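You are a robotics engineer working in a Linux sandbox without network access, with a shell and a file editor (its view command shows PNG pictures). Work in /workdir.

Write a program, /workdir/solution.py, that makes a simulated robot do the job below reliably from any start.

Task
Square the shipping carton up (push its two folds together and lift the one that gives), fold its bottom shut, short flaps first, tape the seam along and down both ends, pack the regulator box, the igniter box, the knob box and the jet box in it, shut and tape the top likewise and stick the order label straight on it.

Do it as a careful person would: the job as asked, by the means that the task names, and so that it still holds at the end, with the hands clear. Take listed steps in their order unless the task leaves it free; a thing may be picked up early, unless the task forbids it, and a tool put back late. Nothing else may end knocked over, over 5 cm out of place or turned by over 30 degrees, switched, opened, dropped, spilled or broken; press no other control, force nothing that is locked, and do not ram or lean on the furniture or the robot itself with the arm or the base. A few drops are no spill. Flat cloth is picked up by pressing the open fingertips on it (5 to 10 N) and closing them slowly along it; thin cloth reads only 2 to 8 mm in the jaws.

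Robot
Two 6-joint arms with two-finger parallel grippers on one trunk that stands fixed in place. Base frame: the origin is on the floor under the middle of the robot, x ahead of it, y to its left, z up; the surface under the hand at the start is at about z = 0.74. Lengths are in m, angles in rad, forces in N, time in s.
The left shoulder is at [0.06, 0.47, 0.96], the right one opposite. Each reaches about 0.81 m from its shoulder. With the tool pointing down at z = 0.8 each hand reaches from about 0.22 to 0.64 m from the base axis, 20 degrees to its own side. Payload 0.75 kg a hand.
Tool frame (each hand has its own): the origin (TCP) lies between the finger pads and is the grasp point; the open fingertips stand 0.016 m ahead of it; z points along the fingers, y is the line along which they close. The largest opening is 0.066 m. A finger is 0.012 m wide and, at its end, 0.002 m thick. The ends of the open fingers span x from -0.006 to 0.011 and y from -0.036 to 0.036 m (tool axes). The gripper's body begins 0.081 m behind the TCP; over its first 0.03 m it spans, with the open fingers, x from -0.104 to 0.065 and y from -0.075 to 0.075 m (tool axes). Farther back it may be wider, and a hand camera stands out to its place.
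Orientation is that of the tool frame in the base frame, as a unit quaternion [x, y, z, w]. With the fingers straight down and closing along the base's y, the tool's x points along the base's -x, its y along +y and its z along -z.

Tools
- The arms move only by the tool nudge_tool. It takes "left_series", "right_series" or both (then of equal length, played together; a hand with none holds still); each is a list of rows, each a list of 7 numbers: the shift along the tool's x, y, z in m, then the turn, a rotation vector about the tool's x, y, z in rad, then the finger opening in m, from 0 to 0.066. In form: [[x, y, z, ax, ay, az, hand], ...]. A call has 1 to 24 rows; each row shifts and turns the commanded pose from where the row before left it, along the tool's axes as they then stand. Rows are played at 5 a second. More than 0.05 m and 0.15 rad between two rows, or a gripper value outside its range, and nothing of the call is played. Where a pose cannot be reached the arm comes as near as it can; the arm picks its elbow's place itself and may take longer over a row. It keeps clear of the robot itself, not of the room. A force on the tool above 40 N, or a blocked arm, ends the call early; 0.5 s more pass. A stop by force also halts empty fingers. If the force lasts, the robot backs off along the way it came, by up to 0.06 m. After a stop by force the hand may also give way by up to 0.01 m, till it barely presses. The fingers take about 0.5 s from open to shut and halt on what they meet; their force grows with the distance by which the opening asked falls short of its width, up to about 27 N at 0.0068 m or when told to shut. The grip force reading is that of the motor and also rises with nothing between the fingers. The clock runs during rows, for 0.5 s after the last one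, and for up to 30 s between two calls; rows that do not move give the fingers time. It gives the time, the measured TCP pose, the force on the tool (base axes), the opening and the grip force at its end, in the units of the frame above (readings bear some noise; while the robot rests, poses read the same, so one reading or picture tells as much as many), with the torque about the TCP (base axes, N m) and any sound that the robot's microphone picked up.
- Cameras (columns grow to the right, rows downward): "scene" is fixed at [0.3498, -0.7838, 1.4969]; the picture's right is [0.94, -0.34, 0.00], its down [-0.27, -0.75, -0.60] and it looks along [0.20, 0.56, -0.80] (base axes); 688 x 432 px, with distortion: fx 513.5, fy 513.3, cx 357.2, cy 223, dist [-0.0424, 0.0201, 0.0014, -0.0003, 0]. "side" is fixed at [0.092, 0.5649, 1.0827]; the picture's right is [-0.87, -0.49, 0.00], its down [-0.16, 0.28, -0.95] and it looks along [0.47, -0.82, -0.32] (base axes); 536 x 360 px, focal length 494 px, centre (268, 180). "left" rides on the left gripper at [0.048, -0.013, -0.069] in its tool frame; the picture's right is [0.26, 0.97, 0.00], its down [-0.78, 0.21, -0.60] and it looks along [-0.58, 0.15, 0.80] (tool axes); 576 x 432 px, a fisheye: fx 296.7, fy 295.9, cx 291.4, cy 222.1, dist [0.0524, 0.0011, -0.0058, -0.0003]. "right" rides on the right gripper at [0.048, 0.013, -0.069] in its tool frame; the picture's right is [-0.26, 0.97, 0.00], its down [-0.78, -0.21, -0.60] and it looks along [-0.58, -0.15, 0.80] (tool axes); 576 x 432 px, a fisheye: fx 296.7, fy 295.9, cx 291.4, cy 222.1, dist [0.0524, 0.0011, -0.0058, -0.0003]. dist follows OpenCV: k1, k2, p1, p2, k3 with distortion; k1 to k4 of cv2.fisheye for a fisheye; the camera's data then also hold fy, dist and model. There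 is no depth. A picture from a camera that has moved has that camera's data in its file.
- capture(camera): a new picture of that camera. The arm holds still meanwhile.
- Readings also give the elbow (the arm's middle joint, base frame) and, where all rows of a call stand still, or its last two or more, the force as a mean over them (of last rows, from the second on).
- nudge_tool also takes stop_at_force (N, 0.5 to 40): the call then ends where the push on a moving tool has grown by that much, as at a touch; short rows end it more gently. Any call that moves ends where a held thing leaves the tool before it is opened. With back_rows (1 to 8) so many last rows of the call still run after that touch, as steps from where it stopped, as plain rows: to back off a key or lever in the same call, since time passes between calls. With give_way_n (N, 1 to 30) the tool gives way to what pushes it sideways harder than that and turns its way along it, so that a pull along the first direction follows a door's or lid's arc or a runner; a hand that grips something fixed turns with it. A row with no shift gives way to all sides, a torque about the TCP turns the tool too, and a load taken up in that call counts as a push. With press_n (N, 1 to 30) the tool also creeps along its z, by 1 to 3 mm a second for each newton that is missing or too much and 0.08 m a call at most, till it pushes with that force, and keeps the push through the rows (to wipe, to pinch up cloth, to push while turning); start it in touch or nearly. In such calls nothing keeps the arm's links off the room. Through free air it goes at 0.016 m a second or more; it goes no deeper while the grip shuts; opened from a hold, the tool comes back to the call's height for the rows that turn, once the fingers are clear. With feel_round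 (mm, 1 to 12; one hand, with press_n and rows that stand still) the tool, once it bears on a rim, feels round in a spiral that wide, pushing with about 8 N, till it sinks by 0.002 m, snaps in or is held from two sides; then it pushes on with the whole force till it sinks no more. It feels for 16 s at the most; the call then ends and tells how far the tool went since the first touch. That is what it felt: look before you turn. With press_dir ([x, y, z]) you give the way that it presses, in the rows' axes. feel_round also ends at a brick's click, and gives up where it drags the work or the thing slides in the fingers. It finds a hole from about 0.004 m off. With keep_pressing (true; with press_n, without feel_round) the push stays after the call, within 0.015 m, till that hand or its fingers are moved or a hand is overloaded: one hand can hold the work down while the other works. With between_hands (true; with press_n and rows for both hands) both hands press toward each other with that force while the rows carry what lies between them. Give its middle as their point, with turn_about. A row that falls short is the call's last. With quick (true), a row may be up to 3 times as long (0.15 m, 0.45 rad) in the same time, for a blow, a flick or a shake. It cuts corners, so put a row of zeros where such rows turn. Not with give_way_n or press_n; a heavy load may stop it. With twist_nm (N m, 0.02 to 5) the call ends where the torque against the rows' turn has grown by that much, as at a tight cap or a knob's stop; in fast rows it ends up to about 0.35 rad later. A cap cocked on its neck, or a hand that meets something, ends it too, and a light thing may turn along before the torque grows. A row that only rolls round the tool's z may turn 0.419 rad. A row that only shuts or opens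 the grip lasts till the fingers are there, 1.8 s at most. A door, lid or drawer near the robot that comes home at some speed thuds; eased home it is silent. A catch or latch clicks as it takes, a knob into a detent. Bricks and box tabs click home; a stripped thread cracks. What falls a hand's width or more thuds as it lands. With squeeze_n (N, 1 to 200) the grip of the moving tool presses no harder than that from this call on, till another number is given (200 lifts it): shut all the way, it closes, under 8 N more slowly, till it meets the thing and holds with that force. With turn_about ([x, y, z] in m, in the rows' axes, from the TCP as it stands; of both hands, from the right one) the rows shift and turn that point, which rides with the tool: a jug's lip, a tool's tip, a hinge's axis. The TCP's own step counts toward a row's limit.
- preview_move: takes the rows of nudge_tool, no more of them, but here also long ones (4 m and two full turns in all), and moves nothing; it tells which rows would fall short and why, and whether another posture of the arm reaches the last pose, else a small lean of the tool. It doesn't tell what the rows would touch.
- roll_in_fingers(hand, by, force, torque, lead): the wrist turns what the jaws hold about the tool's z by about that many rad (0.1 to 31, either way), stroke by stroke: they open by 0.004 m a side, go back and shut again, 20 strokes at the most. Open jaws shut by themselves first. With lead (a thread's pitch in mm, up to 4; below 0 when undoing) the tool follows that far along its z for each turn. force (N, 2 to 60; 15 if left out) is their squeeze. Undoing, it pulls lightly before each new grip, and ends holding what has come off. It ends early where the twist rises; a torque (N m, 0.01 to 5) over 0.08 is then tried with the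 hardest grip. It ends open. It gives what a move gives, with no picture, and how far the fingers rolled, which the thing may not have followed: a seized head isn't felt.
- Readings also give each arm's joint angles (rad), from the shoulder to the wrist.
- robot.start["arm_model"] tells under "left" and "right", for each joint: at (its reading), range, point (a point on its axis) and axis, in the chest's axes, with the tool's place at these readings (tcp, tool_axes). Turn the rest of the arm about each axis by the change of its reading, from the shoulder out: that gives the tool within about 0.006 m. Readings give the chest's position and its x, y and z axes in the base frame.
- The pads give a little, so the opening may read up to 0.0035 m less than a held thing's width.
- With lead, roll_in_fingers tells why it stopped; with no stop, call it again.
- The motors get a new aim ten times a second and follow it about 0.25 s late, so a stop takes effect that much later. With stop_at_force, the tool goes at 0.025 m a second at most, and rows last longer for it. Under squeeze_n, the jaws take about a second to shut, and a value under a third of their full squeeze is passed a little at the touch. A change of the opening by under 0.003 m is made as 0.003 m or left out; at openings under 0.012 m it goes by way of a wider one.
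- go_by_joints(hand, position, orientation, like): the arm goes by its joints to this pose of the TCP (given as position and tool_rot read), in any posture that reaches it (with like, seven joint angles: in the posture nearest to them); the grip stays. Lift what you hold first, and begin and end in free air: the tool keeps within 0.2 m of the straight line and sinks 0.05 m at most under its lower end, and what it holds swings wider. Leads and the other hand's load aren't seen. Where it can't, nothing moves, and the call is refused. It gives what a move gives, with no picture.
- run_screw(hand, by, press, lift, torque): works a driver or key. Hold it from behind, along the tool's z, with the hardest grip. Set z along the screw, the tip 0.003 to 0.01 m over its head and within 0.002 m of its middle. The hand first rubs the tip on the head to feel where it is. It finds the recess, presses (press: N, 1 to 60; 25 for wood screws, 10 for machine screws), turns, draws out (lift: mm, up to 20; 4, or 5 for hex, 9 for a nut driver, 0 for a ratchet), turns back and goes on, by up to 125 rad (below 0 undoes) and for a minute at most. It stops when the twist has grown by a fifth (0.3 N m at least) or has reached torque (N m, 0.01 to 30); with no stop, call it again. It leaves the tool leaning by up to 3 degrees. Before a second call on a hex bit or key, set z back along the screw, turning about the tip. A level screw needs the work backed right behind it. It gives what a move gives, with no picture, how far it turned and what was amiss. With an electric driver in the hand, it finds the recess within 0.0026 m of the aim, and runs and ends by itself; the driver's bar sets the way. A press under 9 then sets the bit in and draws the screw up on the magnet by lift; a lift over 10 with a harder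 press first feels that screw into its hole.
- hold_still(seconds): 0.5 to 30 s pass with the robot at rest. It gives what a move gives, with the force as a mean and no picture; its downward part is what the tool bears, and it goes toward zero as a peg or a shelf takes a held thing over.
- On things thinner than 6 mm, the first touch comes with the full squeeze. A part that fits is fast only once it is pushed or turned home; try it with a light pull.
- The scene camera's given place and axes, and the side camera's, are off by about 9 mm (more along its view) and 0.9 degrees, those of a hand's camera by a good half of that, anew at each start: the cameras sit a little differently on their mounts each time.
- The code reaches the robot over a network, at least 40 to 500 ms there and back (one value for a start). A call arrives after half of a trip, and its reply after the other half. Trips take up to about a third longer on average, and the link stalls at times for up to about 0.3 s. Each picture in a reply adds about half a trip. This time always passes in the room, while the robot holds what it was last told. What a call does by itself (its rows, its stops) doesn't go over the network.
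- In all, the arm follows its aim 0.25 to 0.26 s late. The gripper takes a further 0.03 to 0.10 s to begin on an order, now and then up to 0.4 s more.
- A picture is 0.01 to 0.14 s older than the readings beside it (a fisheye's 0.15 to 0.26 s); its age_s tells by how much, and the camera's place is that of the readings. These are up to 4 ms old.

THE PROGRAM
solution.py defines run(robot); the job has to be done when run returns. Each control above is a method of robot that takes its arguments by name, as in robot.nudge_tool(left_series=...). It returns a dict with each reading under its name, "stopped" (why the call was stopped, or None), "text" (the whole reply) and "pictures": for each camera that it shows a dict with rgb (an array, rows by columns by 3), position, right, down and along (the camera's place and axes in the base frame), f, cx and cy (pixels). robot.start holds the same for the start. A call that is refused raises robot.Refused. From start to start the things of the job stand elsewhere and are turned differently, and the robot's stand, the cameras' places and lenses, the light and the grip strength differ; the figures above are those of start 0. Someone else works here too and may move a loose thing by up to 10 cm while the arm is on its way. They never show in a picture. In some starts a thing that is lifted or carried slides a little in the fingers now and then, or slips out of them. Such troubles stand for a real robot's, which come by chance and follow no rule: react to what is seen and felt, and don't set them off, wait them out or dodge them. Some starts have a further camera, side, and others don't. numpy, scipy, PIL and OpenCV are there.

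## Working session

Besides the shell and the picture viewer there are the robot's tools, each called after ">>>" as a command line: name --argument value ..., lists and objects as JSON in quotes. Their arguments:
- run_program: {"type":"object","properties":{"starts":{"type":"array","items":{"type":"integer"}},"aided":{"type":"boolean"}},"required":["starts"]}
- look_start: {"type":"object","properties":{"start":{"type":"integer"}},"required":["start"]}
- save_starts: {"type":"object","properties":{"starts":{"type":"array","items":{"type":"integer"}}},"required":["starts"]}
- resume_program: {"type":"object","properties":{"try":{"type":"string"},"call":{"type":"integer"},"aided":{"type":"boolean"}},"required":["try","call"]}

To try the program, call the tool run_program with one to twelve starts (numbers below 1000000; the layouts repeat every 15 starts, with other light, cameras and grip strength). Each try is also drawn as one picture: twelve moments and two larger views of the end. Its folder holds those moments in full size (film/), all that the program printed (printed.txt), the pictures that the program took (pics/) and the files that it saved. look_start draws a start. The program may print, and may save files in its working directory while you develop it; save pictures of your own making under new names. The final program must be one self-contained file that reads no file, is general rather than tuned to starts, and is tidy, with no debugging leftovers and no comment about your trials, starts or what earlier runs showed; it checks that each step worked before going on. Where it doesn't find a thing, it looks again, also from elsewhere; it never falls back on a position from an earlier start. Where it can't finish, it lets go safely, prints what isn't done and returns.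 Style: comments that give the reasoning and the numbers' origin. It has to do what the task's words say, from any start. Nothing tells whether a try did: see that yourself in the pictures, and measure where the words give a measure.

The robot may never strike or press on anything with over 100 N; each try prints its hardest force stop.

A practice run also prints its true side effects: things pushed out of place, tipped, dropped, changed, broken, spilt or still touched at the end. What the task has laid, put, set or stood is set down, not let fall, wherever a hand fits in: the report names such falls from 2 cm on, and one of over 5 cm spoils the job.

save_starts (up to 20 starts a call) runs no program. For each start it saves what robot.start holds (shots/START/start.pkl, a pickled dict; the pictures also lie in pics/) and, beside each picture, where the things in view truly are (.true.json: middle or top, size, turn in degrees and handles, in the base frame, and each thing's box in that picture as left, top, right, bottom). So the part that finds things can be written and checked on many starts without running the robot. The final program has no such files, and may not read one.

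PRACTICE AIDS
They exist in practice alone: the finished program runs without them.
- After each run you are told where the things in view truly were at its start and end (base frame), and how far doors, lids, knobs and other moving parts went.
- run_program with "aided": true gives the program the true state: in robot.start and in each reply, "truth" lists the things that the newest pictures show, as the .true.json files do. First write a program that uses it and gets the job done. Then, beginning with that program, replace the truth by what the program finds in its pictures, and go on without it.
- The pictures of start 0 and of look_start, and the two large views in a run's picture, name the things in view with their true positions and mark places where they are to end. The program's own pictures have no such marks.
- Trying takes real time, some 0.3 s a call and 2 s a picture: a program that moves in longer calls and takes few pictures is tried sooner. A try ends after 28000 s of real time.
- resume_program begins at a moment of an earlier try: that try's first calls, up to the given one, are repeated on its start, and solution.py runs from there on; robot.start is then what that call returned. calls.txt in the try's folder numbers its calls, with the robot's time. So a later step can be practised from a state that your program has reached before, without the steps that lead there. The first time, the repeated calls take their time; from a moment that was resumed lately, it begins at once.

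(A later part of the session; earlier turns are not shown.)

```bash
cd /workdir && grep -h "fold lag" runs/127_*/log.txt | sort | uniq -c | sort -k4 | tr '\n' ';'; echo; grep -h "in hand\|STALLED\|REALIGN" runs/127_*/log.txt | cut -c1-100 | tr '\n' ';'
```

```text
      2 fold lag [10];      4 fold lag [11];      5 fold lag [12];      2 fold lag [13, 5];      1 fold lag [14, 4];      1 fold lag [14, 5];      1 fold lag [14, 6];      2 fold lag [15, 4];      1 fold lag [15, 5];      1 fold lag [15, 7];      1 fold lag [16, 6];      1 fold lag [16, 7];      1 fold lag [17, 6];      3 fold lag [2];      6 fold lag [3];      2 fold lag [4];      1 fold lag [5];      1 fold lag [9];
   in hand igniter box 0 0.44;   in hand igniter box 0 0.49;   in hand knob box 0 0.82;   in hand knob box -8 0.75;   in hand jet box -2 1.08;   in hand jet box -2 1.14;   in hand regulator box 0 1.11;   in hand regulator box -2 0.99;   in hand igniter box 2 0.91;   in hand igniter box 2 0.81;   in hand knob box -4 0.63;   in hand knob box 0 0.73;   in hand jet box 4 1.01;   in hand jet box 4 0.85;   in hand regulator box 0 1.3;   in hand regulator box -2 1.19;   in hand igniter box 2 1.26;   in hand igniter box 2 1.0;   in hand knob box 2 0.98;   in hand knob box 0 0.86;   in hand regulator box 0 1.06;   in hand regulator box 0 0.98;   in hand igniter box 0 1.13;   in hand igniter box -2 0.78;   in hand knob box 2 1.35;   in hand knob box 2 1.05;   in hand jet box 0 1.04;   in hand jet box 2 0.83;   in hand regulator box 0 1.09;   in hand regulator box 0 1.09;   in hand regulator box 2 1.25;   in hand knob box -4 1.22;   in hand knob box 0 1.11;   in hand jet box -2 1.2;   in hand jet box 2 0.77;   in hand regulator box 0 1.08;   in hand regulator box 0 0.96;   in hand igniter box -2 1.13;   in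 hand igniter box -2 0.85;   in hand knob box -4 1.07;   in hand knob box -4 0.85;   in hand jet box 2 1.13;   in hand jet box 2 0.85;   in hand regulator box 0 1.35;   in hand regulator box 4 1.28;   in hand regulator box 0 1.11;   in hand regulator box 0 1.17;   in hand regulator box 0 0.91;   in hand igniter box 0 1.12;   in hand igniter box -2 0.93;   in hand knob box 0 1.03;   in hand knob box 0 0.86;   in hand jet box 6 0.9;   in hand jet box 4 0.92;   in hand regulator box 2 1.27;   in hand regulator box 2 1.27;   in hand igniter box 2 1.27;   in hand igniter box 4 1.31;   in hand knob box -46 0.41;   in hand jet box -4 1.18;   in hand jet box -4 1.16;   in hand knob box 2 0.77;   in hand knob box 2 0.75;   in hand knob box 0 1.2;   in hand knob box 0 1.25;   in hand regulator box -2 1.12;   in hand regulator box -2 0.94;   in hand igniter box 2 0.97;   in hand igniter box 2 1.03;   in hand knob box -4 1.08;   in hand knob box -2 1.1;   in hand jet box 4 1.13;   in hand jet box 4 1.07;   in hand igniter box 0 1.13;   in hand igniter box 0 1.28;   in hand knob box -2 1.06;   in hand knob box 0 1.11;   in hand regulator box 0 1.09;   in hand regulator box 0 1.06;   in hand igniter box 2 0.98;   in hand igniter box 0 0.94;   in hand knob box 0 1.14;   in hand knob box -2 1.05;   in hand jet box 0 0.91;   in hand jet box 2 1.02;   in hand regulator box -6 1.09;   in hand regulator box -6 1.1;   in hand knob box 0 0.98;   in hand knob box -2 0.99;   in hand jet box 2 0.53;   in hand jet box 4 0.39;   in hand regulator box -6 0.62;   in hand regulator box -2 0.9;   in hand igniter box 2 0.93;   in hand igniter box 6 0.81;   in hand knob box -4 0.94;   in hand knob box 0 0.82;   in hand jet box 2 0.99;   in hand jet box 0 0.79;   in hand regulator box 0 1.12;   in hand regulator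 box 2 1.22;   in hand knob box 0 1.17;   in hand knob box 0 1.26;   in hand regulator box 0 1.18;   in hand regulator box 0 0.88;   in hand igniter box 2 1.16;   in hand igniter box 2 0.82;   in hand knob box -6 1.15;   in hand knob box -2 1.14;   in hand jet box 2 0.95;   in hand jet box 0 1.27;   in hand regulator box 0 1.27;   in hand regulator box 0 1.29;   in hand igniter box 2 0.97;   in hand igniter box 2 0.96;   in hand jet box -4 1.14;   in hand jet box -2 1.22;   in hand regulator box -2 0.93;   in hand regulator box 0 0.94;   in hand igniter box 0 1.02;   in hand igniter box -2 0.91;   in hand knob box 0 1.07;   in hand knob box -2 1.17;   in hand jet box 0 1.14;   in hand jet box 2 1.0;   in hand regulator box 0 1.13;   in hand regulator box 0 1.21;   in hand knob box 4 1.13;   in hand knob box 0 1.02;   in hand jet box 0 1.15;   in hand jet box -2 1.09;   in hand regulator box -2 1.05;   in hand regulator box 0 0.89;   in hand igniter box -2 1.15;   in hand igniter box 0 0.94;   in hand knob box 0 1.22;   in hand knob box 2 0.86;   in hand jet box 0 0.9;   in hand jet box -2 0.9;   in hand regulator box 0 0.94;   in hand regulator box -2 1.13;   in hand igniter box 0 1.29;   in hand igniter box 2 1.23;   in hand knob box 6 0.51;   in hand knob box 6 0.69;   in hand jet box -2 0.79;   in hand jet box -2 0.91;   in hand regulator box -2 0.67;   in hand regulator box -4 0.91;   in hand igniter box 0 1.09;   in hand igniter box 0 1.13;   in hand knob box -4 0.8;   in hand knob box -4 0.83;   in hand jet box 0 0.83;   in hand jet box 2 0.89;   in hand regulator box 2 1.13;   in hand regulator box 6 1.06;   in hand knob box 2 0.84;   in hand knob box 4 0.82;   in hand jet box 0 0.82;   in hand jet box 4 1.0;   in hand regulator box -2 0.89;   in hand regulator box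 0 1.04;   in hand igniter box -4 0.77;   in hand igniter box -2 0.98;   in hand knob box 2 1.14;   in hand knob box 2 1.25;   in hand jet box 2 1.12;   in hand jet box 0 0.99;
```

```bash
cd /workdir && dev/strip && wc -l solution.py && awk 'length>120' solution.py | wc -l && python3 -m py_compile solution.py && cp solution.py dev/final_128.py && grep -n "log(\|#D\|truth\|open(\|pickle" solution.py | head
```

```text
unused local taping_spot _rig
2455 lines; 0 over 120; 0 over 130; debug words: []
2454 solution.py
0
179:    c = np.log(rgb + 4)
```

>>> run_program --starts '[1048,1049,1050,1051,1052,1053,1054,1055,1056,1057,1058,1059]' --aided false

```text
start 1048: the program ran to its end; ended at 1484 s after 631 calls; force stops 0; side effects: none; picture: runs/128_start1048/film.png
truly, at the start (base frame, m): regulator box middle [0.402, -0.04, 0.759], turned -92.0 degrees; shipping carton inside top [0.454, -0.234, 0.828], turned -107.0 degrees; igniter box middle [0.379, 0.078, 0.755], turned 89.0 degrees; knob box middle [0.462, 0.196, 0.759], turned 114.0 degrees; jet box middle [0.562, 0.179, 0.753], turned 103.0 degrees; order label middle [0.575, 0.039, 0.815], turned -98.0 degrees; shipping carton front bottom flap middle [0.407, -0.22, 0.742], turned to 0.0 degrees (shut 90.0, open 0.0); shipping carton left bottom flap middle [0.421, -0.188, 0.749], turned to 0.0 degrees (shut 90.0, open 0.0); shipping carton back bottom flap middle [0.359, -0.383, 0.752], turned to 0.0 degrees (shut 90.0, open 0.0); shipping carton left wall middle [0.507, -0.213, 0.749], turned to 2.0 degrees (shut 90.0, open 0.0); shipping carton back wall middle [0.449, -0.41, 0.752], turned to 178.0 degrees (shut 90.0, open 0.0); shipping carton right bottom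 flap middle [0.353, -0.418, 0.745], turned to -0.0 degrees (shut 90.0, open 0.0); shipping carton right wall middle [0.439, -0.444, 0.745], turned to 2.0 degrees (shut 90.0, open 0.0); shipping carton left top flap middle [0.593, -0.239, 0.749], turned to 0.0 degrees (shut 90.0, open 0.0); shipping carton front top flap middle [0.587, -0.273, 0.742], turned to 0.0 degrees (shut 90.0, open 0.0); shipping carton back top flap middle [0.539, -0.436, 0.752], turned to 0.0 degrees (shut 90.0, open 0.0)
truly, at the end (base frame, m): shipping carton middle [0.466, -0.01, 0.792], turned -45.0 degrees; regulator box middle [0.449, -0.118, 0.766], turned -135.0 degrees; igniter box middle [0.449, -0.118, 0.8], turned 45.0 degrees; knob box middle [0.396, -0.066, 0.764], turned -133.0 degrees; jet box middle [0.4, -0.068, 0.796], turned 137.0 degrees; order label middle [0.437, -0.039, 0.845], turned -135.0 degrees; rack post middle [0.489, 0.393, 0.806], turned -90.0 degrees; rack post middle [0.489, 0.343, 0.806], turned -90.0 degrees; short burner tube middle [0.39, 0.524, 0.749], turned -90.0 degrees; short burner tube middle [0.39, 0.464, 0.749], turned -89.0 degrees; brass thumb nut middle [0.416, 0.393, 0.761], turned -90.0 degrees
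truly, parts that move: shipping carton front bottom flap turns from 90 (shut) to 0 (open) degrees: 0 at the start, -2.6 to 90.3 on the way, 90 at the end; shipping carton left bottom flap turns from 90 (shut) to 0 (open) degrees: 0 at the start, 0 to 156.8 on the way, 89.7 at the end; shipping carton back bottom flap turns from 90 (shut) to 0 (open) degrees: 0 at the start, -1.5 to 90.4 on the way, 90 at the end; shipping carton left wall turns from 90 (shut) to 0 (open) degrees: 2 at the start, 2 to 135 on the way, 87.9 at the end; shipping carton back wall turns from 90 (shut) to 0 (open) degrees: 178 at the start, 45 to 178 on the way, 92.1 at the end; shipping carton right bottom flap turns from 90 (shut) to 0 (open) degrees: -0 at the start, -0 to 159 on the way, 89.7 at the end; shipping carton right wall turns from 90 (shut) to 0 (open) degrees: 2 at the start, 2 to 135 on the way, 87.9 at the end; shipping carton left top flap turns from 90 (shut) to 0 (open) degrees: 0 at the start, 0 to 158.4 on the way, 90 at the end

start 1049: the program ran to its end; ended at 1437 s after 683 calls; force stops 0; side effects: none; picture: runs/128_start1049/film.png
truly, at the start (base frame, m): shipping carton middle [0.428, -0.145, 0.742], turned -71.0 degrees; regulator box middle [0.356, 0.224, 0.759], turned 67.0 degrees; shipping carton inside top [0.386, -0.159, 0.828], turned -71.0 degrees; igniter box middle [0.318, 0.096, 0.755], turned 166.0 degrees; knob box middle [0.45, 0.053, 0.759], turned -161.0 degrees; jet box middle [0.475, 0.161, 0.753], turned -37.0 degrees; order label middle [0.576, 0.143, 0.815], turned -98.0 degrees; shipping carton left bottom flap middle [0.331, -0.14, 0.749], turned to 0.0 degrees (shut 90.0, open 0.0); shipping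 carton front bottom flap middle [0.339, -0.175, 0.742], turned to 0.0 degrees (shut 90.0, open 0.0); shipping carton left wall middle [0.417, -0.112, 0.749], turned to 2.0 degrees (shut 90.0, open 0.0); shipping carton back bottom flap middle [0.394, -0.336, 0.752], turned to 0.0 degrees (shut 90.0, open 0.0); shipping carton back wall middle [0.483, -0.306, 0.752], turned to 178.0 degrees (shut 90.0, open 0.0); shipping carton left top flap middle [0.502, -0.083, 0.749], turned to 0.0 degrees (shut 90.0, open 0.0); shipping carton front top flap middle [0.517, -0.115, 0.742], turned to 0.0 degrees (shut 90.0, open 0.0); shipping carton right bottom flap middle [0.409, -0.368, 0.745], turned to -0.0 degrees (shut 90.0, open 0.0); shipping carton back top flap middle [0.571, -0.275, 0.752], turned to 0.0 degrees (shut 90.0, open 0.0)
truly, at the end (base frame, m): shipping carton middle [0.457, -0.001, 0.792], turned -42.0 degrees; regulator box middle [0.451, -0.113, 0.766], turned 49.0 degrees; shipping carton inside top [0.399, -0.065, 0.748], turned -42.0 degrees; igniter box middle [0.449, -0.108, 0.8], turned -132.0 degrees; knob box middle [0.392, -0.058, 0.764], turned 139.0 degrees; jet box middle [0.394, -0.064, 0.796], turned -42.0 degrees; order label middle [0.429, -0.031, 0.845], turned -131.0 degrees; rack post middle [0.489, 0.443, 0.806], turned -90.0 degrees; parts board middle [0.399, 0.469, 0.753], turned -90.0 degrees
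truly, parts that move: shipping carton left bottom flap turns from 90 (shut) to 0 (open) degrees: 0 at the start, 0 to 155.9 on the way, 89.7 at the end; shipping carton front bottom flap turns from 90 (shut) to 0 (open) degrees: 0 at the start, -2.6 to 90.3 on the way, 90 at the end; shipping carton left wall turns from 90 (shut) to 0 (open) degrees: 2 at the start, 2 to 135 on the way, 87.8 at the end; shipping carton back bottom flap turns from 90 (shut) to 0 (open) degrees: 0 at the start, -1.4 to 90.3 on the way, 90 at the end; shipping carton back wall turns from 90 (shut) to 0 (open) degrees: 178 at the start, 45 to 178 on the way, 92.2 at the end; shipping carton left top flap turns from 90 (shut) to 0 (open) degrees: 0 at the start, 0 to 161.1 on the way, 90.5 at the end; shipping carton front top flap turns from 90 (shut) to 0 (open) degrees: 0 at the start, -54.8 to 90.3 on the way, 90.3 at the end; shipping carton right bottom flap turns from 90 (shut) to 0 (open) degrees: -0 at the start, -0 to 163 on the way, 89.7 at the end
Mishap in 'pack the regulator box': the regulator box was not gripped

start 1050: the program ran to its end; ended at 1561 s after 701 calls; force stops 0; side effects: none; picture: runs/128_start1050/film.png
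truly, at the start (base frame, m): regulator box middle [0.443, 0.027, 0.759], turned 161.0 degrees; shipping carton inside top [0.526, -0.256, 0.828], turned -93.0 degrees; igniter box middle [0.352, 0.095, 0.755], turned -6.0 degrees; knob box middle [0.566, -0.071, 0.759], turned -98.0 degrees; jet box middle [0.452, 0.194, 0.753], turned 140.0 degrees; order label middle [0.542, 0.068, 0.815], turned -92.0 degrees; shipping carton left bottom flap middle [0.482, -0.219, 0.749], turned to 0.0 degrees (shut 90.0, open 0.0); shipping carton front bottom flap middle [0.476, -0.254, 0.742], turned to 0.0 degrees (shut 90.0, open 0.0); label feeder middle [0.568, 0.068, 0.777], turned -92.0 degrees; shipping carton left wall middle [0.572, -0.224, 0.749], turned to 2.0 degrees (shut 90.0, open 0.0); shipping carton back bottom flap middle [0.467, -0.423, 0.752], turned to 0.0 degrees (shut 90.0, open 0.0); shipping carton right bottom flap middle [0.469, -0.459, 0.745], turned to -0.0 degrees (shut 90.0, open 0.0); shipping carton back wall middle [0.561, -0.428, 0.752], turned to 178.0 degrees (shut 90.0, open 0.0); shipping carton left top flap middle [0.662, -0.229, 0.749], turned to 0.0 degrees (shut 90.0, open 0.0); shipping carton front top flap middle [0.664, -0.264, 0.742], turned to 0.0 degrees (shut 90.0, open 0.0); rack post middle [0.539, 0.343, 0.806], turned -90.0 degrees
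truly, at the end (base frame, m): shipping carton middle [0.453, -0.011, 0.792], turned -41.0 degrees; regulator box middle [0.447, -0.116, 0.766], turned -130.0 degrees; shipping carton inside top [0.396, -0.077, 0.748], turned -41.0 degrees; igniter box middle [0.449, -0.119, 0.8], turned 49.0 degrees; knob box middle [0.389, -0.071, 0.764], turned -131.0 degrees; jet box middle [0.392, -0.075, 0.796], turned -41.0 degrees; order label middle [0.424, -0.042, 0.845], turned -132.0 degrees; rack post middle [0.539, 0.393, 0.806], turned -90.0 degrees
truly, parts that move: shipping carton left bottom flap turns from 90 (shut) to 0 (open) degrees: 0 at the start, 0 to 159.7 on the way, 89.7 at the end; shipping carton front bottom flap turns from 90 (shut) to 0 (open) degrees: 0 at the start, -2.6 to 90.4 on the way, 90 at the end; shipping carton left wall turns from 90 (shut) to 0 (open) degrees: 2 at the start, 2 to 135 on the way, 87.8 at the end; shipping carton back bottom flap turns from 90 (shut) to 0 (open) degrees: 0 at the start, -1.3 to 90.4 on the way, 90 at the end; shipping carton right bottom flap turns from 90 (shut) to 0 (open) degrees: -0 at the start, -0 to 159.9 on the way, 89.7 at the end; shipping carton back wall turns from 90 (shut) to 0 (open) degrees: 178 at the start, 45 to 178 on the way, 92.2 at the end; shipping carton left top flap turns from 90 (shut) to 0 (open) degrees: 0 at the start, 0 to 161.2 on the way, 91 at the end; shipping carton front top flap turns from 90 (shut) to 0 (open) degrees: 0 at the start, -54.6 to 90.3 on the way, 90.3 at the end

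start 1051: the program ran to its end; ended at 1519 s after 701 calls; force stops 0; side effects: none; picture: runs/128_start1051/film.png
truly, at the start (base frame, m): shipping carton middle [0.404, -0.049, 0.742], turned -91.0 degrees; regulator box middle [0.357, 0.283, 0.759], turned -21.0 degrees; shipping carton inside top [0.36, -0.048, 0.828], turned -91.0 degrees; igniter box middle [0.485, 0.325, 0.755], turned 178.0 degrees; knob box middle [0.428, 0.171, 0.759], turned 69.0 degrees; jet box middle [0.328, 0.143, 0.753], turned 31.0 degrees; order label middle [0.567, 0.304, 0.815], turned -99.0 degrees; shipping carton left bottom flap middle [0.315, -0.011, 0.749], turned to 0.0 degrees (shut 90.0, open 0.0); shipping carton front bottom flap middle [0.311, -0.046, 0.742], turned to 0.0 degrees (shut 90.0, open 0.0); shipping carton left wall middle [0.405, -0.013, 0.749], turned to 2.0 degrees (shut 90.0, open 0.0); shipping carton back bottom flap middle [0.307, -0.216, 0.752], turned to 0.0 degrees (shut 90.0, open 0.0); label feeder middle [0.592, 0.3, 0.777], turned -99.0 degrees; shipping carton left top flap middle [0.495, -0.016, 0.749], turned to 0.0 degrees (shut 90.0, open 0.0); shipping carton back wall middle [0.4, -0.218, 0.752], turned to 178.0 degrees (shut 90.0, open 0.0); shipping carton right bottom flap middle [0.31, -0.251, 0.745], turned to -0.0 degrees (shut 90.0, open 0.0); shipping carton front top flap middle [0.498, -0.051, 0.742], turned to 0.0 degrees (shut 90.0, open 0.0)
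truly, at the end (base frame, m): shipping carton middle [0.458, 0.001, 0.792], turned -41.0 degrees; regulator box middle [0.452, -0.108, 0.766], turned 49.0 degrees; shipping carton inside top [0.402, -0.065, 0.748], turned -41.0 degrees; igniter box middle [0.448, -0.105, 0.8], turned -132.0 degrees; knob box middle [0.397, -0.059, 0.764], turned 48.0 degrees; jet box middle [0.401, -0.062, 0.796], turned 139.0 degrees; order label middle [0.431, -0.031, 0.845], turned -131.0 degrees; rack post middle [0.489, 0.543, 0.806], turned -90.0 degrees; rack post middle [0.489, 0.593, 0.806], turned -90.0 degrees; brass thumb nut middle [0.36, 0.593, 0.761], turned -90.0 degrees; brass thumb nut middle [0.416, 0.593, 0.761], turned -90.0 degrees; brass thumb nut middle [0.304, 0.593, 0.761], turned -90.0 degrees
truly, parts that move: shipping carton left bottom flap turns from 90 (shut) to 0 (open) degrees: 0 at the start, 0 to 155.6 on the way, 89.7 at the end; shipping carton front bottom flap turns from 90 (shut) to 0 (open) degrees: 0 at the start, -2.6 to 90.3 on the way, 90 at the end; shipping carton left wall turns from 90 (shut) to 0 (open) degrees: 2 at the start, 2 to 135 on the way, 87.8 at the end; shipping carton back bottom flap turns from 90 (shut) to 0 (open) degrees: 0 at the start, -1.5 to 90.3 on the way, 90 at the end; shipping carton left top flap turns from 90 (shut) to 0 (open) degrees: 0 at the start, 0 to 161.3 on the way, 91.2 at the end; shipping carton back wall turns from 90 (shut) to 0 (open) degrees: 178 at the start, 45 to 178 on the way, 92.2 at the end; shipping carton right bottom flap turns from 90 (shut) to 0 (open) degrees: -0 at the start, -0 to 159 on the way, 89.7 at the end; shipping carton front top flap turns from 90 (shut) to 0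 (open) degrees: 0 at the start, -52.5 to 90.3 on the way, 90.3 at the end
Mishap in 'pack the knob box': the knob box was not gripped

start 1052: the program ran to its end; ended at 1455 s after 667 calls; force stops 0; side effects: none; picture: runs/128_start1052/film.png
truly, at the start (base frame, m): shipping carton middle [0.454, -0.184, 0.742], turned -90.0 degrees; regulator box middle [0.328, 0.07, 0.759], turned 77.0 degrees; shipping carton inside top [0.409, -0.184, 0.828], turned -90.0 degrees; igniter box middle [0.388, 0.163, 0.755], turned 3.0 degrees; knob box middle [0.499, -0.021, 0.759], turned -141.0 degrees; jet box middle [0.477, 0.196, 0.753], turned -156.0 degrees; order label middle [0.574, 0.092, 0.815], turned -90.0 degrees; shipping carton front bottom flap middle [0.36, -0.184, 0.742], turned to 0.0 degrees (shut 90.0, open 0.0); shipping carton left bottom flap middle [0.364, -0.148, 0.749], turned to 0.0 degrees (shut 90.0, open 0.0); shipping carton back bottom flap middle [0.36, -0.353, 0.752], turned to 0.0 degrees (shut 90.0, open 0.0); shipping carton left wall middle [0.454, -0.148, 0.749], turned to 2.0 degrees (shut 90.0, open 0.0); shipping carton back wall middle [0.454, -0.353, 0.752], turned to 178.0 degrees (shut 90.0, open 0.0); shipping carton right bottom flap middle [0.364, -0.389, 0.745], turned to -0.0 degrees (shut 90.0, open 0.0); shipping carton right wall middle [0.454, -0.389, 0.745], turned to 2.0 degrees (shut 90.0, open 0.0); shipping carton left top flap middle [0.544, -0.148, 0.749], turned to 0.0 degrees (shut 90.0, open 0.0); shipping carton front top flap middle [0.548, -0.184, 0.742], turned to 0.0 degrees (shut 90.0, open 0.0)
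truly, at the end (base frame, m): shipping carton middle [0.464, -0.003, 0.792], turned -43.0 degrees; regulator box middle [0.456, -0.111, 0.766], turned -132.0 degrees; shipping carton inside top [0.405, -0.067, 0.748], turned -43.0 degrees; igniter box middle [0.453, -0.111, 0.8], turned -132.0 degrees; knob box middle [0.397, -0.06, 0.764], turned -135.0 degrees; jet box middle [0.405, -0.066, 0.796], turned -42.0 degrees; order label middle [0.434, -0.034, 0.845], turned -135.0 degrees; rack post middle [0.489, 0.443, 0.806], turned -90.0 degrees; rack post middle [0.489, 0.393, 0.806], turned -90.0 degrees; brass thumb nut middle [0.36, 0.443, 0.761], turned -90.0 degrees; brass thumb nut middle [0.416, 0.443, 0.761], turned -90.0 degrees; brass thumb nut middle [0.304, 0.443, 0.761], turned -90.0 degrees; short burner tube middle [0.39, 0.514, 0.749], turned -89.0 degrees
truly, parts that move: shipping carton front bottom flap turns from 90 (shut) to 0 (open) degrees: 0 at the start, -2.4 to 90.3 on the way, 90 at the end; shipping carton left bottom flap turns from 90 (shut) to 0 (open) degrees: 0 at the start, 0 to 155.6 on the way, 89.7 at the end; shipping carton back bottom flap turns from 90 (shut) to 0 (open) degrees: 0 at the start, -2.1 to 90.4 on the way, 90 at the end; shipping carton left wall turns from 90 (shut) to 0 (open) degrees: 2 at the start, 2 to 135 on the way, 87.9 at the end; shipping carton back wall turns from 90 (shut) to 0 (open) degrees: 178 at the start, 45 to 178 on the way, 92.1 at the end; shipping carton right bottom flap turns from 90 (shut) to 0 (open) degrees: -0 at the start, -0 to 166.9 on the way, 89.7 at the end; shipping carton right wall turns from 90 (shut) to 0 (open) degrees: 2 at the start, 2 to 135 on the way, 87.9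 at the end; shipping carton left top flap turns from 90 (shut) to 0 (open) degrees: 0 at the start, 0 to 161.7 on the way, 90.5 at the end
Mishap in 'make room': the regulator box was not gripped

start 1053: the program ran to its end; ended at 1639 s after 646 calls; force stops 0; side effects: none; picture: runs/128_start1053/film.png
truly, at the start (base frame, m): shipping carton middle [0.454, -0.134, 0.742], turned -90.0 degrees; regulator box middle [0.306, 0.097, 0.759], turned -164.0 degrees; shipping carton inside top [0.409, -0.134, 0.828], turned -90.0 degrees; igniter box middle [0.399, 0.242, 0.755], turned -28.0 degrees; knob box middle [0.455, 0.037, 0.759], turned 141.0 degrees; jet box middle [0.523, 0.246, 0.753], turned -146.0 degrees; order label middle [0.574, 0.142, 0.815], turned -90.0 degrees; shipping carton left bottom flap middle [0.364, -0.098, 0.749], turned to 0.0 degrees (shut 90.0, open 0.0); shipping carton front bottom flap middle [0.36, -0.134, 0.742], turned to 0.0 degrees (shut 90.0, open 0.0); shipping carton left wall middle [0.454, -0.098, 0.749], turned to 2.0 degrees (shut 90.0, open 0.0); shipping carton back bottom flap middle [0.36, -0.303, 0.752], turned to 0.0 degrees (shut 90.0, open 0.0); shipping carton left top flap middle [0.544, -0.098, 0.749], turned to 0.0 degrees (shut 90.0, open 0.0); shipping carton front top flap middle [0.548, -0.134, 0.742], turned to 0.0 degrees (shut 90.0, open 0.0); shipping carton back wall middle [0.454, -0.303, 0.752], turned to 178.0 degrees (shut 90.0, open 0.0); shipping carton right bottom flap middle [0.364, -0.339, 0.745], turned to -0.0 degrees (shut 90.0, open 0.0); shipping carton right wall middle [0.454, -0.339, 0.745], turned to 2.0 degrees (shut 90.0, open 0.0)
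truly, at the end (base frame, m): shipping carton middle [0.459, -0.005, 0.792], turned -40.0 degrees; regulator box middle [0.454, -0.114, 0.766], turned 50.0 degrees; shipping carton inside top [0.403, -0.072, 0.748], turned -40.0 degrees; igniter box middle [0.456, -0.113, 0.8], turned 50.0 degrees; knob box middle [0.392, -0.064, 0.765], turned -129.0 degrees; jet box middle [0.399, -0.07, 0.796], turned -39.0 degrees; order label middle [0.434, -0.035, 0.845], turned -130.0 degrees; rack post middle [0.489, 0.493, 0.806], turned -90.0 degrees; rack post middle [0.489, 0.443, 0.806], turned -90.0 degrees; brass thumb nut middle [0.36, 0.493, 0.761], turned -90.0 degrees; brass thumb nut middle [0.416, 0.493, 0.761], turned -90.0 degrees; brass thumb nut middle [0.304, 0.493, 0.761], turned -90.0 degrees; short burner tube middle [0.39, 0.564, 0.749], turned -89.0 degrees; parts board middle [0.399, 0.469, 0.753], turned -90.0 degrees
truly, parts that move: shipping carton left bottom flap turns from 90 (shut) to 0 (open) degrees: 0 at the start, 0 to 157.1 on the way, 89.7 at the end; shipping carton front bottom flap turns from 90 (shut) to 0 (open) degrees: 0 at the start, -2.5 to 90.4 on the way, 90 at the end; shipping carton left wall turns from 90 (shut) to 0 (open) degrees: 2 at the start, 2 to 135 on the way, 87.8 at the end; shipping carton back bottom flap turns from 90 (shut) to 0 (open) degrees: 0 at the start, -2.6 to 90.4 on the way, 90 at the end; shipping carton left top flap turns from 90 (shut) to 0 (open) degrees: 0 at the start, 0 to 160.7 on the way, 92.7 at the end; shipping carton front top flap turns from 90 (shut) to 0 (open) degrees: 0 at the start, -53.4 to 90.3 on the way, 90.3 at the end; shipping carton back wall turns from 90 (shut) to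 0 (open) degrees: 178 at the start, 45 to 178 on the way, 92.2 at the end; shipping carton right bottom flap turns from 90 (shut) to 0 (open) degrees: -0 at the start, -0 to 163.1 on the way, 89.7 at the end

start 1054: the program ran to its end; ended at 1610 s after 604 calls; force stops 0; side effects: none; picture: runs/128_start1054/film.png
truly, at the start (base frame, m): shipping carton middle [0.504, -0.134, 0.742], turned -90.0 degrees; regulator box middle [0.425, 0.059, 0.759], turned 41.0 degrees; shipping carton inside top [0.459, -0.134, 0.828], turned -90.0 degrees; igniter box middle [0.354, 0.223, 0.755], turned -17.0 degrees; knob box middle [0.532, 0.149, 0.759], turned 177.0 degrees; jet box middle [0.513, 0.256, 0.753], turned 31.0 degrees; order label middle [0.624, 0.142, 0.815], turned -90.0 degrees; shipping carton left bottom flap middle [0.414, -0.098, 0.749], turned to 0.0 degrees (shut 90.0, open 0.0); shipping carton front bottom flap middle [0.41, -0.134, 0.742], turned to 0.0 degrees (shut 90.0, open 0.0); shipping carton left wall middle [0.504, -0.098, 0.749], turned to 2.0 degrees (shut 90.0, open 0.0); shipping carton back bottom flap middle [0.41, -0.303, 0.752], turned to 0.0 degrees (shut 90.0, open 0.0); shipping carton right bottom flap middle [0.414, -0.339, 0.745], turned to -0.0 degrees (shut 90.0, open 0.0); shipping carton back wall middle [0.504, -0.303, 0.752], turned to 178.0 degrees (shut 90.0, open 0.0); shipping carton left top flap middle [0.594, -0.098, 0.749], turned to 0.0 degrees (shut 90.0, open 0.0); shipping carton front top flap middle [0.598, -0.134, 0.742], turned to 0.0 degrees (shut 90.0, open 0.0); rack post middle [0.539, 0.443, 0.806], turned -90.0 degrees
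truly, at the end (base frame, m): shipping carton middle [0.451, 0.001, 0.792], turned -43.0 degrees; regulator box middle [0.438, -0.105, 0.766], turned -132.0 degrees; shipping carton inside top [0.392, -0.063, 0.748], turned -43.0 degrees; igniter box middle [0.44, -0.106, 0.8], turned 48.0 degrees; knob box middle [0.385, -0.056, 0.764], turned 138.0 degrees; jet box middle [0.389, -0.06, 0.796], turned -42.0 degrees; order label middle [0.422, -0.026, 0.845], turned -132.0 degrees; rack post middle [0.539, 0.493, 0.806], turned -90.0 degrees; brass thumb nut middle [0.354, 0.493, 0.761], turned -90.0 degrees; brass thumb nut middle [0.41, 0.493, 0.761], turned -90.0 degrees; rack post middle [0.539, 0.443, 0.806], turned -90.0 degrees; brass thumb nut middle [0.466, 0.493, 0.761], turned -90.0 degrees
truly, parts that move: shipping carton left bottom flap turns from 90 (shut) to 0 (open) degrees: 0 at the start, 0 to 158.6 on the way, 89.7 at the end; shipping carton front bottom flap turns from 90 (shut) to 0 (open) degrees: 0 at the start, -2.9 to 90.3 on the way, 90 at the end; shipping carton left wall turns from 90 (shut) to 0 (open) degrees: 2 at the start, 2 to 135 on the way, 87.9 at the end; shipping carton back bottom flap turns from 90 (shut) to 0 (open) degrees: 0 at the start, -0.4 to 90.4 on the way, 90 at the end; shipping carton right bottom flap turns from 90 (shut) to 0 (open) degrees: -0 at the start, -0 to 163.6 on the way, 89.7 at the end; shipping carton back wall turns from 90 (shut) to 0 (open) degrees: 178 at the start, 45 to 178 on the way, 92.1 at the end; shipping carton left top flap turns from 90 (shut) to 0 (open) degrees: 0 at the start, 0 to 171.9 on the way, 90 at the end; shipping carton front top flap turns from 90 (shut) to 0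 (open) degrees: 0 at the start, -52 to 90.3 on the way, 90.3 at the end

start 1055: the program ran to its end; ended at 1650 s after 710 calls; force stops 0; side effects: none; picture: runs/128_start1055/film.png
truly, at the start (base frame, m): regulator box middle [0.425, 0.032, 0.759], turned -42.0 degrees; shipping carton inside top [0.409, -0.184, 0.828], turned -90.0 degrees; igniter box middle [0.352, 0.157, 0.755], turned -135.0 degrees; knob box middle [0.549, -0.023, 0.759], turned -32.0 degrees; jet box middle [0.491, 0.134, 0.753], turned -14.0 degrees; order label middle [0.574, 0.092, 0.815], turned -90.0 degrees; shipping carton back wall middle [0.454, -0.353, 0.752], turned to 178.0 degrees (shut 90.0, open 0.0); shipping carton back bottom flap middle [0.36, -0.353, 0.752], turned to 0.0 degrees (shut 90.0, open 0.0); shipping carton front bottom flap middle [0.36, -0.184, 0.742], turned to 0.0 degrees (shut 90.0, open 0.0); shipping carton left wall middle [0.454, -0.148, 0.749], turned to 2.0 degrees (shut 90.0, open 0.0); shipping carton left bottom flap middle [0.364, -0.148, 0.749], turned to 0.0 degrees (shut 90.0, open 0.0); shipping carton right wall middle [0.454, -0.389, 0.745], turned to 2.0 degrees (shut 90.0, open 0.0); shipping carton right bottom flap middle [0.364, -0.389, 0.745], turned to -0.0 degrees (shut 90.0, open 0.0); shipping carton back top flap middle [0.548, -0.353, 0.752], turned to 0.0 degrees (shut 90.0, open 0.0); shipping carton front top flap middle [0.548, -0.184, 0.742], turned to 0.0 degrees (shut 90.0, open 0.0); shipping carton left top flap middle [0.544, -0.148, 0.749], turned to 0.0 degrees (shut 90.0, open 0.0)
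truly, at the end (base frame, m): shipping carton middle [0.472, 0.003, 0.792], turned -44.0 degrees; regulator box middle [0.458, -0.104, 0.766], turned 46.0 degrees; shipping carton inside top [0.412, -0.06, 0.748], turned -44.0 degrees; igniter box middle [0.459, -0.105, 0.8], turned 46.0 degrees; knob box middle [0.405, -0.052, 0.764], turned -43.0 degrees; jet box middle [0.41, -0.057, 0.796], turned -43.0 degrees; order label middle [0.442, -0.028, 0.845], turned -134.0 degrees; rack post middle [0.489, 0.443, 0.806], turned -90.0 degrees; rack post middle [0.489, 0.393, 0.806], turned -90.0 degrees; brass thumb nut middle [0.36, 0.443, 0.761], turned -90.0 degrees; brass thumb nut middle [0.416, 0.443, 0.761], turned -90.0 degrees; brass thumb nut middle [0.304, 0.443, 0.761], turned -90.0 degrees; short burner tube middle [0.39, 0.514, 0.749], turned -89.0 degrees
truly, parts that move: shipping carton back wall turns from 90 (shut) to 0 (open) degrees: 178 at the start, 45 to 178 on the way, 92.1 at the end; shipping carton back bottom flap turns from 90 (shut) to 0 (open) degrees: 0 at the start, -1.5 to 90.4 on the way, 90 at the end; shipping carton front bottom flap turns from 90 (shut) to 0 (open) degrees: 0 at the start, -2.4 to 90.4 on the way, 90 at the end; shipping carton left wall turns from 90 (shut) to 0 (open) degrees: 2 at the start, 2 to 135 on the way, 87.9 at the end; shipping carton left bottom flap turns from 90 (shut) to 0 (open) degrees: 0 at the start, 0 to 159.8 on the way, 89.7 at the end; shipping carton right wall turns from 90 (shut) to 0 (open) degrees: 2 at the start, 2 to 135 on the way, 87.9 at the end; shipping carton right bottom flap turns from 90 (shut) to 0 (open) degrees: -0 at the start, -0 to 159.8 on the way, 89.7 at the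 end; shipping carton back top flap turns from 90 (shut) to 0 (open) degrees: 0 at the start, -50.3 to 90.3 on the way, 89.8 at the end
Mishap in 'make room': the fingers do not get round the regulator box

start 1056: the program ran to its end; ended at 1394 s after 632 calls; force stops 0; side effects: none; picture: runs/128_start1056/film.png
truly, at the start (base frame, m): shipping carton middle [0.428, -0.135, 0.742], turned -68.0 degrees; regulator box middle [0.438, 0.262, 0.759], turned -101.0 degrees; shipping carton inside top [0.387, -0.152, 0.828], turned -68.0 degrees; igniter box middle [0.347, 0.1, 0.755], turned 65.0 degrees; knob box middle [0.448, 0.065, 0.759], turned -110.0 degrees; jet box middle [0.336, 0.271, 0.753], turned -14.0 degrees; order label middle [0.603, 0.1, 0.815], turned -96.0 degrees; shipping carton left bottom flap middle [0.331, -0.137, 0.749], turned to 0.0 degrees (shut 90.0, open 0.0); shipping carton left wall middle [0.415, -0.103, 0.749], turned to 2.0 degrees (shut 90.0, open 0.0); shipping carton front bottom flap middle [0.341, -0.171, 0.742], turned to 0.0 degrees (shut 90.0, open 0.0); shipping carton left top flap middle [0.498, -0.069, 0.749], turned to 0.0 degrees (shut 90.0, open 0.0); shipping carton front top flap middle [0.515, -0.1, 0.742], turned to 0.0 degrees (shut 90.0, open 0.0); shipping carton back bottom flap middle [0.405, -0.328, 0.752], turned to 0.0 degrees (shut 90.0, open 0.0); shipping carton back wall middle [0.492, -0.293, 0.752], turned to 178.0 degrees (shut 90.0, open 0.0); shipping carton back top flap middle [0.579, -0.257, 0.752], turned to 0.0 degrees (shut 90.0, open 0.0); label feeder middle [0.629, 0.097, 0.777], turned -96.0 degrees
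truly, at the end (base frame, m): shipping carton middle [0.462, 0.002, 0.792], turned -43.0 degrees; regulator box middle [0.452, -0.107, 0.766], turned 47.0 degrees; shipping carton inside top [0.403, -0.062, 0.748], turned -43.0 degrees; igniter box middle [0.449, -0.105, 0.8], turned 46.0 degrees; knob box middle [0.393, -0.054, 0.764], turned -44.0 degrees; jet box middle [0.401, -0.061, 0.796], turned 136.0 degrees; order label middle [0.431, -0.03, 0.845], turned -134.0 degrees; rack post middle [0.489, 0.493, 0.806], turned -90.0 degrees; rack post middle [0.489, 0.443, 0.806], turned -90.0 degrees; brass thumb nut middle [0.36, 0.493, 0.761], turned -90.0 degrees; brass thumb nut middle [0.416, 0.493, 0.761], turned -90.0 degrees; brass thumb nut middle [0.304, 0.493, 0.761], turned -90.0 degrees; parts board middle [0.399, 0.469, 0.753], turned -90.0 degrees; short burner tube middle [0.39, 0.564, 0.749], turned -89.0 degrees
truly, parts that move: shipping carton left bottom flap turns from 90 (shut) to 0 (open) degrees: 0 at the start, 0 to 157.7 on the way, 89.7 at the end; shipping carton left wall turns from 90 (shut) to 0 (open) degrees: 2 at the start, 2 to 135 on the way, 87.8 at the end; shipping carton front bottom flap turns from 90 (shut) to 0 (open) degrees: 0 at the start, -2.3 to 90.3 on the way, 90 at the end; shipping carton left top flap turns from 90 (shut) to 0 (open) degrees: 0 at the start, 0 to 159.1 on the way, 90.4 at the end; shipping carton front top flap turns from 90 (shut) to 0 (open) degrees: 0 at the start, -51.2 to 90.3 on the way, 90.3 at the end; shipping carton back bottom flap turns from 90 (shut) to 0 (open) degrees: 0 at the start, -1.5 to 90.3 on the way, 90 at the end; shipping carton back wall turns from 90 (shut) to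 0 (open) degrees: 178 at the start, 45 to 178 on the way, 92.2 at the end; shipping carton back top flap turns from 90 (shut) to 0 (open) degrees: 0 at the start, -50.7 to 90.3 on the way, 89.8 at the end

start 1057: the program ran to its end; ended at 1416 s after 642 calls; force stops 0; side effects: none; picture: runs/128_start1057/film.png
truly, at the start (base frame, m): shipping carton middle [0.454, -0.084, 0.742], turned -90.0 degrees; regulator box middle [0.336, 0.142, 0.759], turned 29.0 degrees; shipping carton inside top [0.409, -0.084, 0.828], turned -90.0 degrees; igniter box middle [0.348, 0.297, 0.755], turned -43.0 degrees; knob box middle [0.536, 0.083, 0.759], turned -76.0 degrees; jet box middle [0.483, 0.19, 0.753], turned -76.0 degrees; order label middle [0.574, 0.192, 0.815], turned -90.0 degrees; label feeder middle [0.6, 0.191, 0.777], turned -90.0 degrees; rack post middle [0.489, 0.493, 0.806], turned -90.0 degrees; shipping carton left bottom flap middle [0.364, -0.048, 0.749], turned to 0.0 degrees (shut 90.0, open 0.0); shipping carton front bottom flap middle [0.36, -0.084, 0.742], turned to 0.0 degrees (shut 90.0, open 0.0); shipping carton left wall middle [0.454, -0.048, 0.749], turned to 2.0 degrees (shut 90.0, open 0.0); shipping carton back bottom flap middle [0.36, -0.253, 0.752], turned to 0.0 degrees (shut 90.0, open 0.0); rack post middle [0.489, 0.543, 0.806], turned -90.0 degrees; parts board middle [0.399, 0.519, 0.753], turned -90.0 degrees; brass thumb nut middle [0.416, 0.543, 0.761], turned -90.0 degrees
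truly, at the end (base frame, m): shipping carton middle [0.454, -0.009, 0.792], turned -43.0 degrees; regulator box middle [0.438, -0.115, 0.766], turned -134.0 degrees; shipping carton inside top [0.394, -0.072, 0.748], turned -43.0 degrees; igniter box middle [0.442, -0.115, 0.8], turned -135.0 degrees; knob box middle [0.386, -0.065, 0.764], turned -134.0 degrees; jet box middle [0.392, -0.068, 0.796], turned -44.0 degrees; order label middle [0.423, -0.043, 0.845], turned -134.0 degrees; rack post middle [0.489, 0.493, 0.806], turned -90.0 degrees; rack post middle [0.489, 0.543, 0.806], turned -90.0 degrees; brass thumb nut middle [0.36, 0.543, 0.761], turned -90.0 degrees; brass thumb nut middle [0.416, 0.543, 0.761], turned -90.0 degrees; brass thumb nut middle [0.304, 0.543, 0.761], turned -90.0 degrees; parts board middle [0.399, 0.519, 0.753], turned -90.0 degrees
truly, parts that move: shipping carton left bottom flap turns from 90 (shut) to 0 (open) degrees: 0 at the start, 0 to 152.6 on the way, 89.7 at the end; shipping carton front bottom flap turns from 90 (shut) to 0 (open) degrees: 0 at the start, -2.7 to 90.3 on the way, 90 at the end; shipping carton left wall turns from 90 (shut) to 0 (open) degrees: 2 at the start, 2 to 135 on the way, 88.7 at the end; shipping carton back bottom flap turns from 90 (shut) to 0 (open) degrees: 0 at the start, -1.2 to 90.4 on the way, 90 at the end; shipping carton right bottom flap turns from 90 (shut) to 0 (open) degrees: -0 at the start, -0 to 164.6 on the way, 89.7 at the end; shipping carton back wall turns from 90 (shut) to 0 (open) degrees: 178 at the start, 45 to 178 on the way, 91.3 at the end; shipping carton left top flap turns from 90 (shut) to 0 (open) degrees: 0 at the start, 0 to 152.9 on the way, 90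 at the end; shipping carton right wall turns from 90 (shut) to 0 (open) degrees: 2 at the start, 2 to 135 on the way, 88.7 at the end

start 1058: the program ran to its end; ended at 1748 s after 787 calls; force stops 0; side effects: none; picture: runs/128_start1058/film.png
truly, at the start (base frame, m): shipping carton middle [0.439, -0.166, 0.742], turned -84.0 degrees; regulator box middle [0.401, 0.112, 0.759], turned -75.0 degrees; shipping carton inside top [0.395, -0.171, 0.828], turned -84.0 degrees; igniter box middle [0.501, 0.209, 0.755], turned 177.0 degrees; knob box middle [0.501, 0.091, 0.759], turned -97.0 degrees; jet box middle [0.434, 0.291, 0.753], turned -87.0 degrees; order label middle [0.668, 0.168, 0.815], turned -108.0 degrees; shipping carton left bottom flap middle [0.346, -0.14, 0.749], turned to 0.0 degrees (shut 90.0, open 0.0); shipping carton front bottom flap middle [0.346, -0.176, 0.742], turned to 0.0 degrees (shut 90.0, open 0.0); shipping carton left wall middle [0.436, -0.132, 0.749], turned to 2.0 degrees (shut 90.0, open 0.0); shipping carton left top flap middle [0.525, -0.123, 0.749], turned to 0.0 degrees (shut 90.0, open 0.0); shipping carton back bottom flap middle [0.363, -0.345, 0.752], turned to 0.0 degrees (shut 90.0, open 0.0); shipping carton front top flap middle [0.532, -0.157, 0.742], turned to 0.0 degrees (shut 90.0, open 0.0); shipping carton back wall middle [0.456, -0.336, 0.752], turned to 178.0 degrees (shut 90.0, open 0.0); shipping carton right bottom flap middle [0.37, -0.379, 0.745], turned to -0.0 degrees (shut 90.0, open 0.0); shipping carton right wall middle [0.459, -0.371, 0.745], turned to 2.0 degrees (shut 90.0, open 0.0)
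truly, at the end (base frame, m): shipping carton middle [0.35, -0.154, 0.876], turned -38.0 degrees; regulator box middle [0.405, 0.166, 0.759], turned -90.0 degrees; shipping carton inside top [0.403, -0.086, 0.921], turned -38.0 degrees; igniter box middle [0.501, 0.209, 0.755], turned 177.0 degrees; knob box middle [0.525, 0.121, 0.759], turned -60.0 degrees; jet box middle [0.434, 0.291, 0.753], turned -87.0 degrees; order label middle [0.668, 0.168, 0.815], turned -108.0 degrees; rack post middle [0.539, 0.493, 0.806], turned -90.0 degrees; brass thumb nut middle [0.354, 0.493, 0.761], turned -90.0 degrees; brass thumb nut middle [0.41, 0.493, 0.761], turned -90.0 degrees; rack post middle [0.539, 0.443, 0.806], turned -90.0 degrees; brass thumb nut middle [0.466, 0.493, 0.761], turned -90.0 degrees
truly, parts that move: shipping carton left bottom flap turns from 90 (shut) to 0 (open) degrees: 0 at the start, 0 to 157.6 on the way, 90.1 at the end; shipping carton front bottom flap turns from 90 (shut) to 0 (open) degrees: 0 at the start, -2.6 to 90.4 on the way, 90.1 at the end; shipping carton left wall turns from 90 (shut) to 0 (open) degrees: 2 at the start, 2 to 135 on the way, 87.7 at the end; shipping carton left top flap turns from 90 (shut) to 0 (open) degrees: 0 at the start, 0 to 0 on the way, -0 at the end; shipping carton back bottom flap turns from 90 (shut) to 0 (open) degrees: 0 at the start, -1.9 to 90.4 on the way, 90.3 at the end; shipping carton front top flap turns from 90 (shut) to 0 (open) degrees: 0 at the start, -1.5 to 2.8 on the way, -0.3 at the end; shipping carton back wall turns from 90 (shut) to 0 (open) degrees: 178 at the start, 45 to 178 on the way, 92.3 at the end; shipping carton right bottom flap turns from 90 (shut) to 0 (open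) degrees: -0 at the start, -0 to 155.6 on the way, 90.3 at the end
Mishap in 'shut and tape the bottom': the gun is not over the seam
Mishap with the tape gun: stopped in row 15 (right hand): the held thing left the tool; the commanded pose is now the measured one
Mishap in 'shut and tape the bottom': the gun is not over the seam
Mishap in 'shut and tape the bottom': a hand cannot follow its path
Mishap in 'shut and tape the bottom': the gun is not over the seam
Mishap in 'shut and tape the bottom': stopped in row 3 (right hand): the arm was blocked; the commanded pose is now the measured one
Mishap in 'shut and tape the bottom': the gun is not over the seam
Mishap in 'shut and tape the bottom': the gun is not over the seam
Mishap in 'shut and tape the bottom': the gun is not over the seam
Gave up: it did not work in 8 attempts. Not done: shut and tape the bottom; turn the carton over; place it for packing; open its top wide; pack the regulator box; pack the igniter box; pack the knob box; pack the jet box; place it for taping again; fold the short top flaps; shut and tape the top; stick the label on; put the tape gun back

start 1059: the program ran to its end; ended at 1783 s after 809 calls; force stops 0; side effects: none; picture: runs/128_start1059/film.png
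truly, at the start (base frame, m): shipping carton middle [0.454, -0.134, 0.742], turned -90.0 degrees; regulator box middle [0.346, 0.039, 0.759], turned -180.0 degrees; shipping carton inside top [0.409, -0.134, 0.828], turned -90.0 degrees; igniter box middle [0.525, 0.033, 0.755], turned -83.0 degrees; knob box middle [0.381, 0.23, 0.759], turned 145.0 degrees; jet box middle [0.473, 0.181, 0.753], turned -9.0 degrees; order label middle [0.574, 0.142, 0.815], turned -90.0 degrees; shipping carton left bottom flap middle [0.364, -0.098, 0.749], turned to 0.0 degrees (shut 90.0, open 0.0); shipping carton front bottom flap middle [0.36, -0.134, 0.742], turned to 0.0 degrees (shut 90.0, open 0.0); shipping carton left wall middle [0.454, -0.098, 0.749], turned to 2.0 degrees (shut 90.0, open 0.0); shipping carton back bottom flap middle [0.36, -0.303, 0.752], turned to 0.0 degrees (shut 90.0, open 0.0); shipping carton left top flap middle [0.544, -0.098, 0.749], turned to 0.0 degrees (shut 90.0, open 0.0); shipping carton back wall middle [0.454, -0.303, 0.752], turned to 178.0 degrees (shut 90.0, open 0.0); shipping carton front top flap middle [0.548, -0.134, 0.742], turned to 0.0 degrees (shut 90.0, open 0.0); shipping carton right bottom flap middle [0.364, -0.339, 0.745], turned to -0.0 degrees (shut 90.0, open 0.0); shipping carton right wall middle [0.454, -0.339, 0.745], turned to 2.0 degrees (shut 90.0, open 0.0)
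truly, at the end (base frame, m): shipping carton middle [0.464, 0.001, 0.792], turned -41.0 degrees; regulator box middle [0.456, -0.102, 0.766], turned -132.0 degrees; shipping carton inside top [0.406, -0.064, 0.748], turned -41.0 degrees; igniter box middle [0.459, -0.106, 0.8], turned -131.0 degrees; knob box middle [0.398, -0.058, 0.764], turned 137.0 degrees; jet box middle [0.404, -0.063, 0.796], turned -42.0 degrees; order label middle [0.436, -0.03, 0.845], turned -131.0 degrees; rack post middle [0.489, 0.493, 0.806], turned -90.0 degrees; rack post middle [0.489, 0.443, 0.806], turned -90.0 degrees; brass thumb nut middle [0.304, 0.493, 0.761], turned -90.0 degrees
truly, parts that move: shipping carton left bottom flap turns from 90 (shut) to 0 (open) degrees: 0 at the start, 0 to 155.2 on the way, 89.7 at the end; shipping carton front bottom flap turns from 90 (shut) to 0 (open) degrees: 0 at the start, -2.3 to 90.3 on the way, 90 at the end; shipping carton left wall turns from 90 (shut) to 0 (open) degrees: 2 at the start, 2 to 135 on the way, 88.1 at the end; shipping carton back bottom flap turns from 90 (shut) to 0 (open) degrees: 0 at the start, -1.5 to 90.3 on the way, 90 at the end; shipping carton left top flap turns from 90 (shut) to 0 (open) degrees: 0 at the start, 0 to 160.1 on the way, 90 at the end; shipping carton back wall turns from 90 (shut) to 0 (open) degrees: 178 at the start, 45 to 178 on the way, 91.9 at the end; shipping carton front top flap turns from 90 (shut) to 0 (open) degrees: 0 at the start, -54.1 to 90.3 on the way, 90.3 at the end; shipping carton right bottom flap turns from 90 (shut) to 0 (open) degrees: -0 at the start, -0 to 157.2 on the way, 89.7 at the end
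Mishap in 'shut and tape the top': the gun is not over the seam
```

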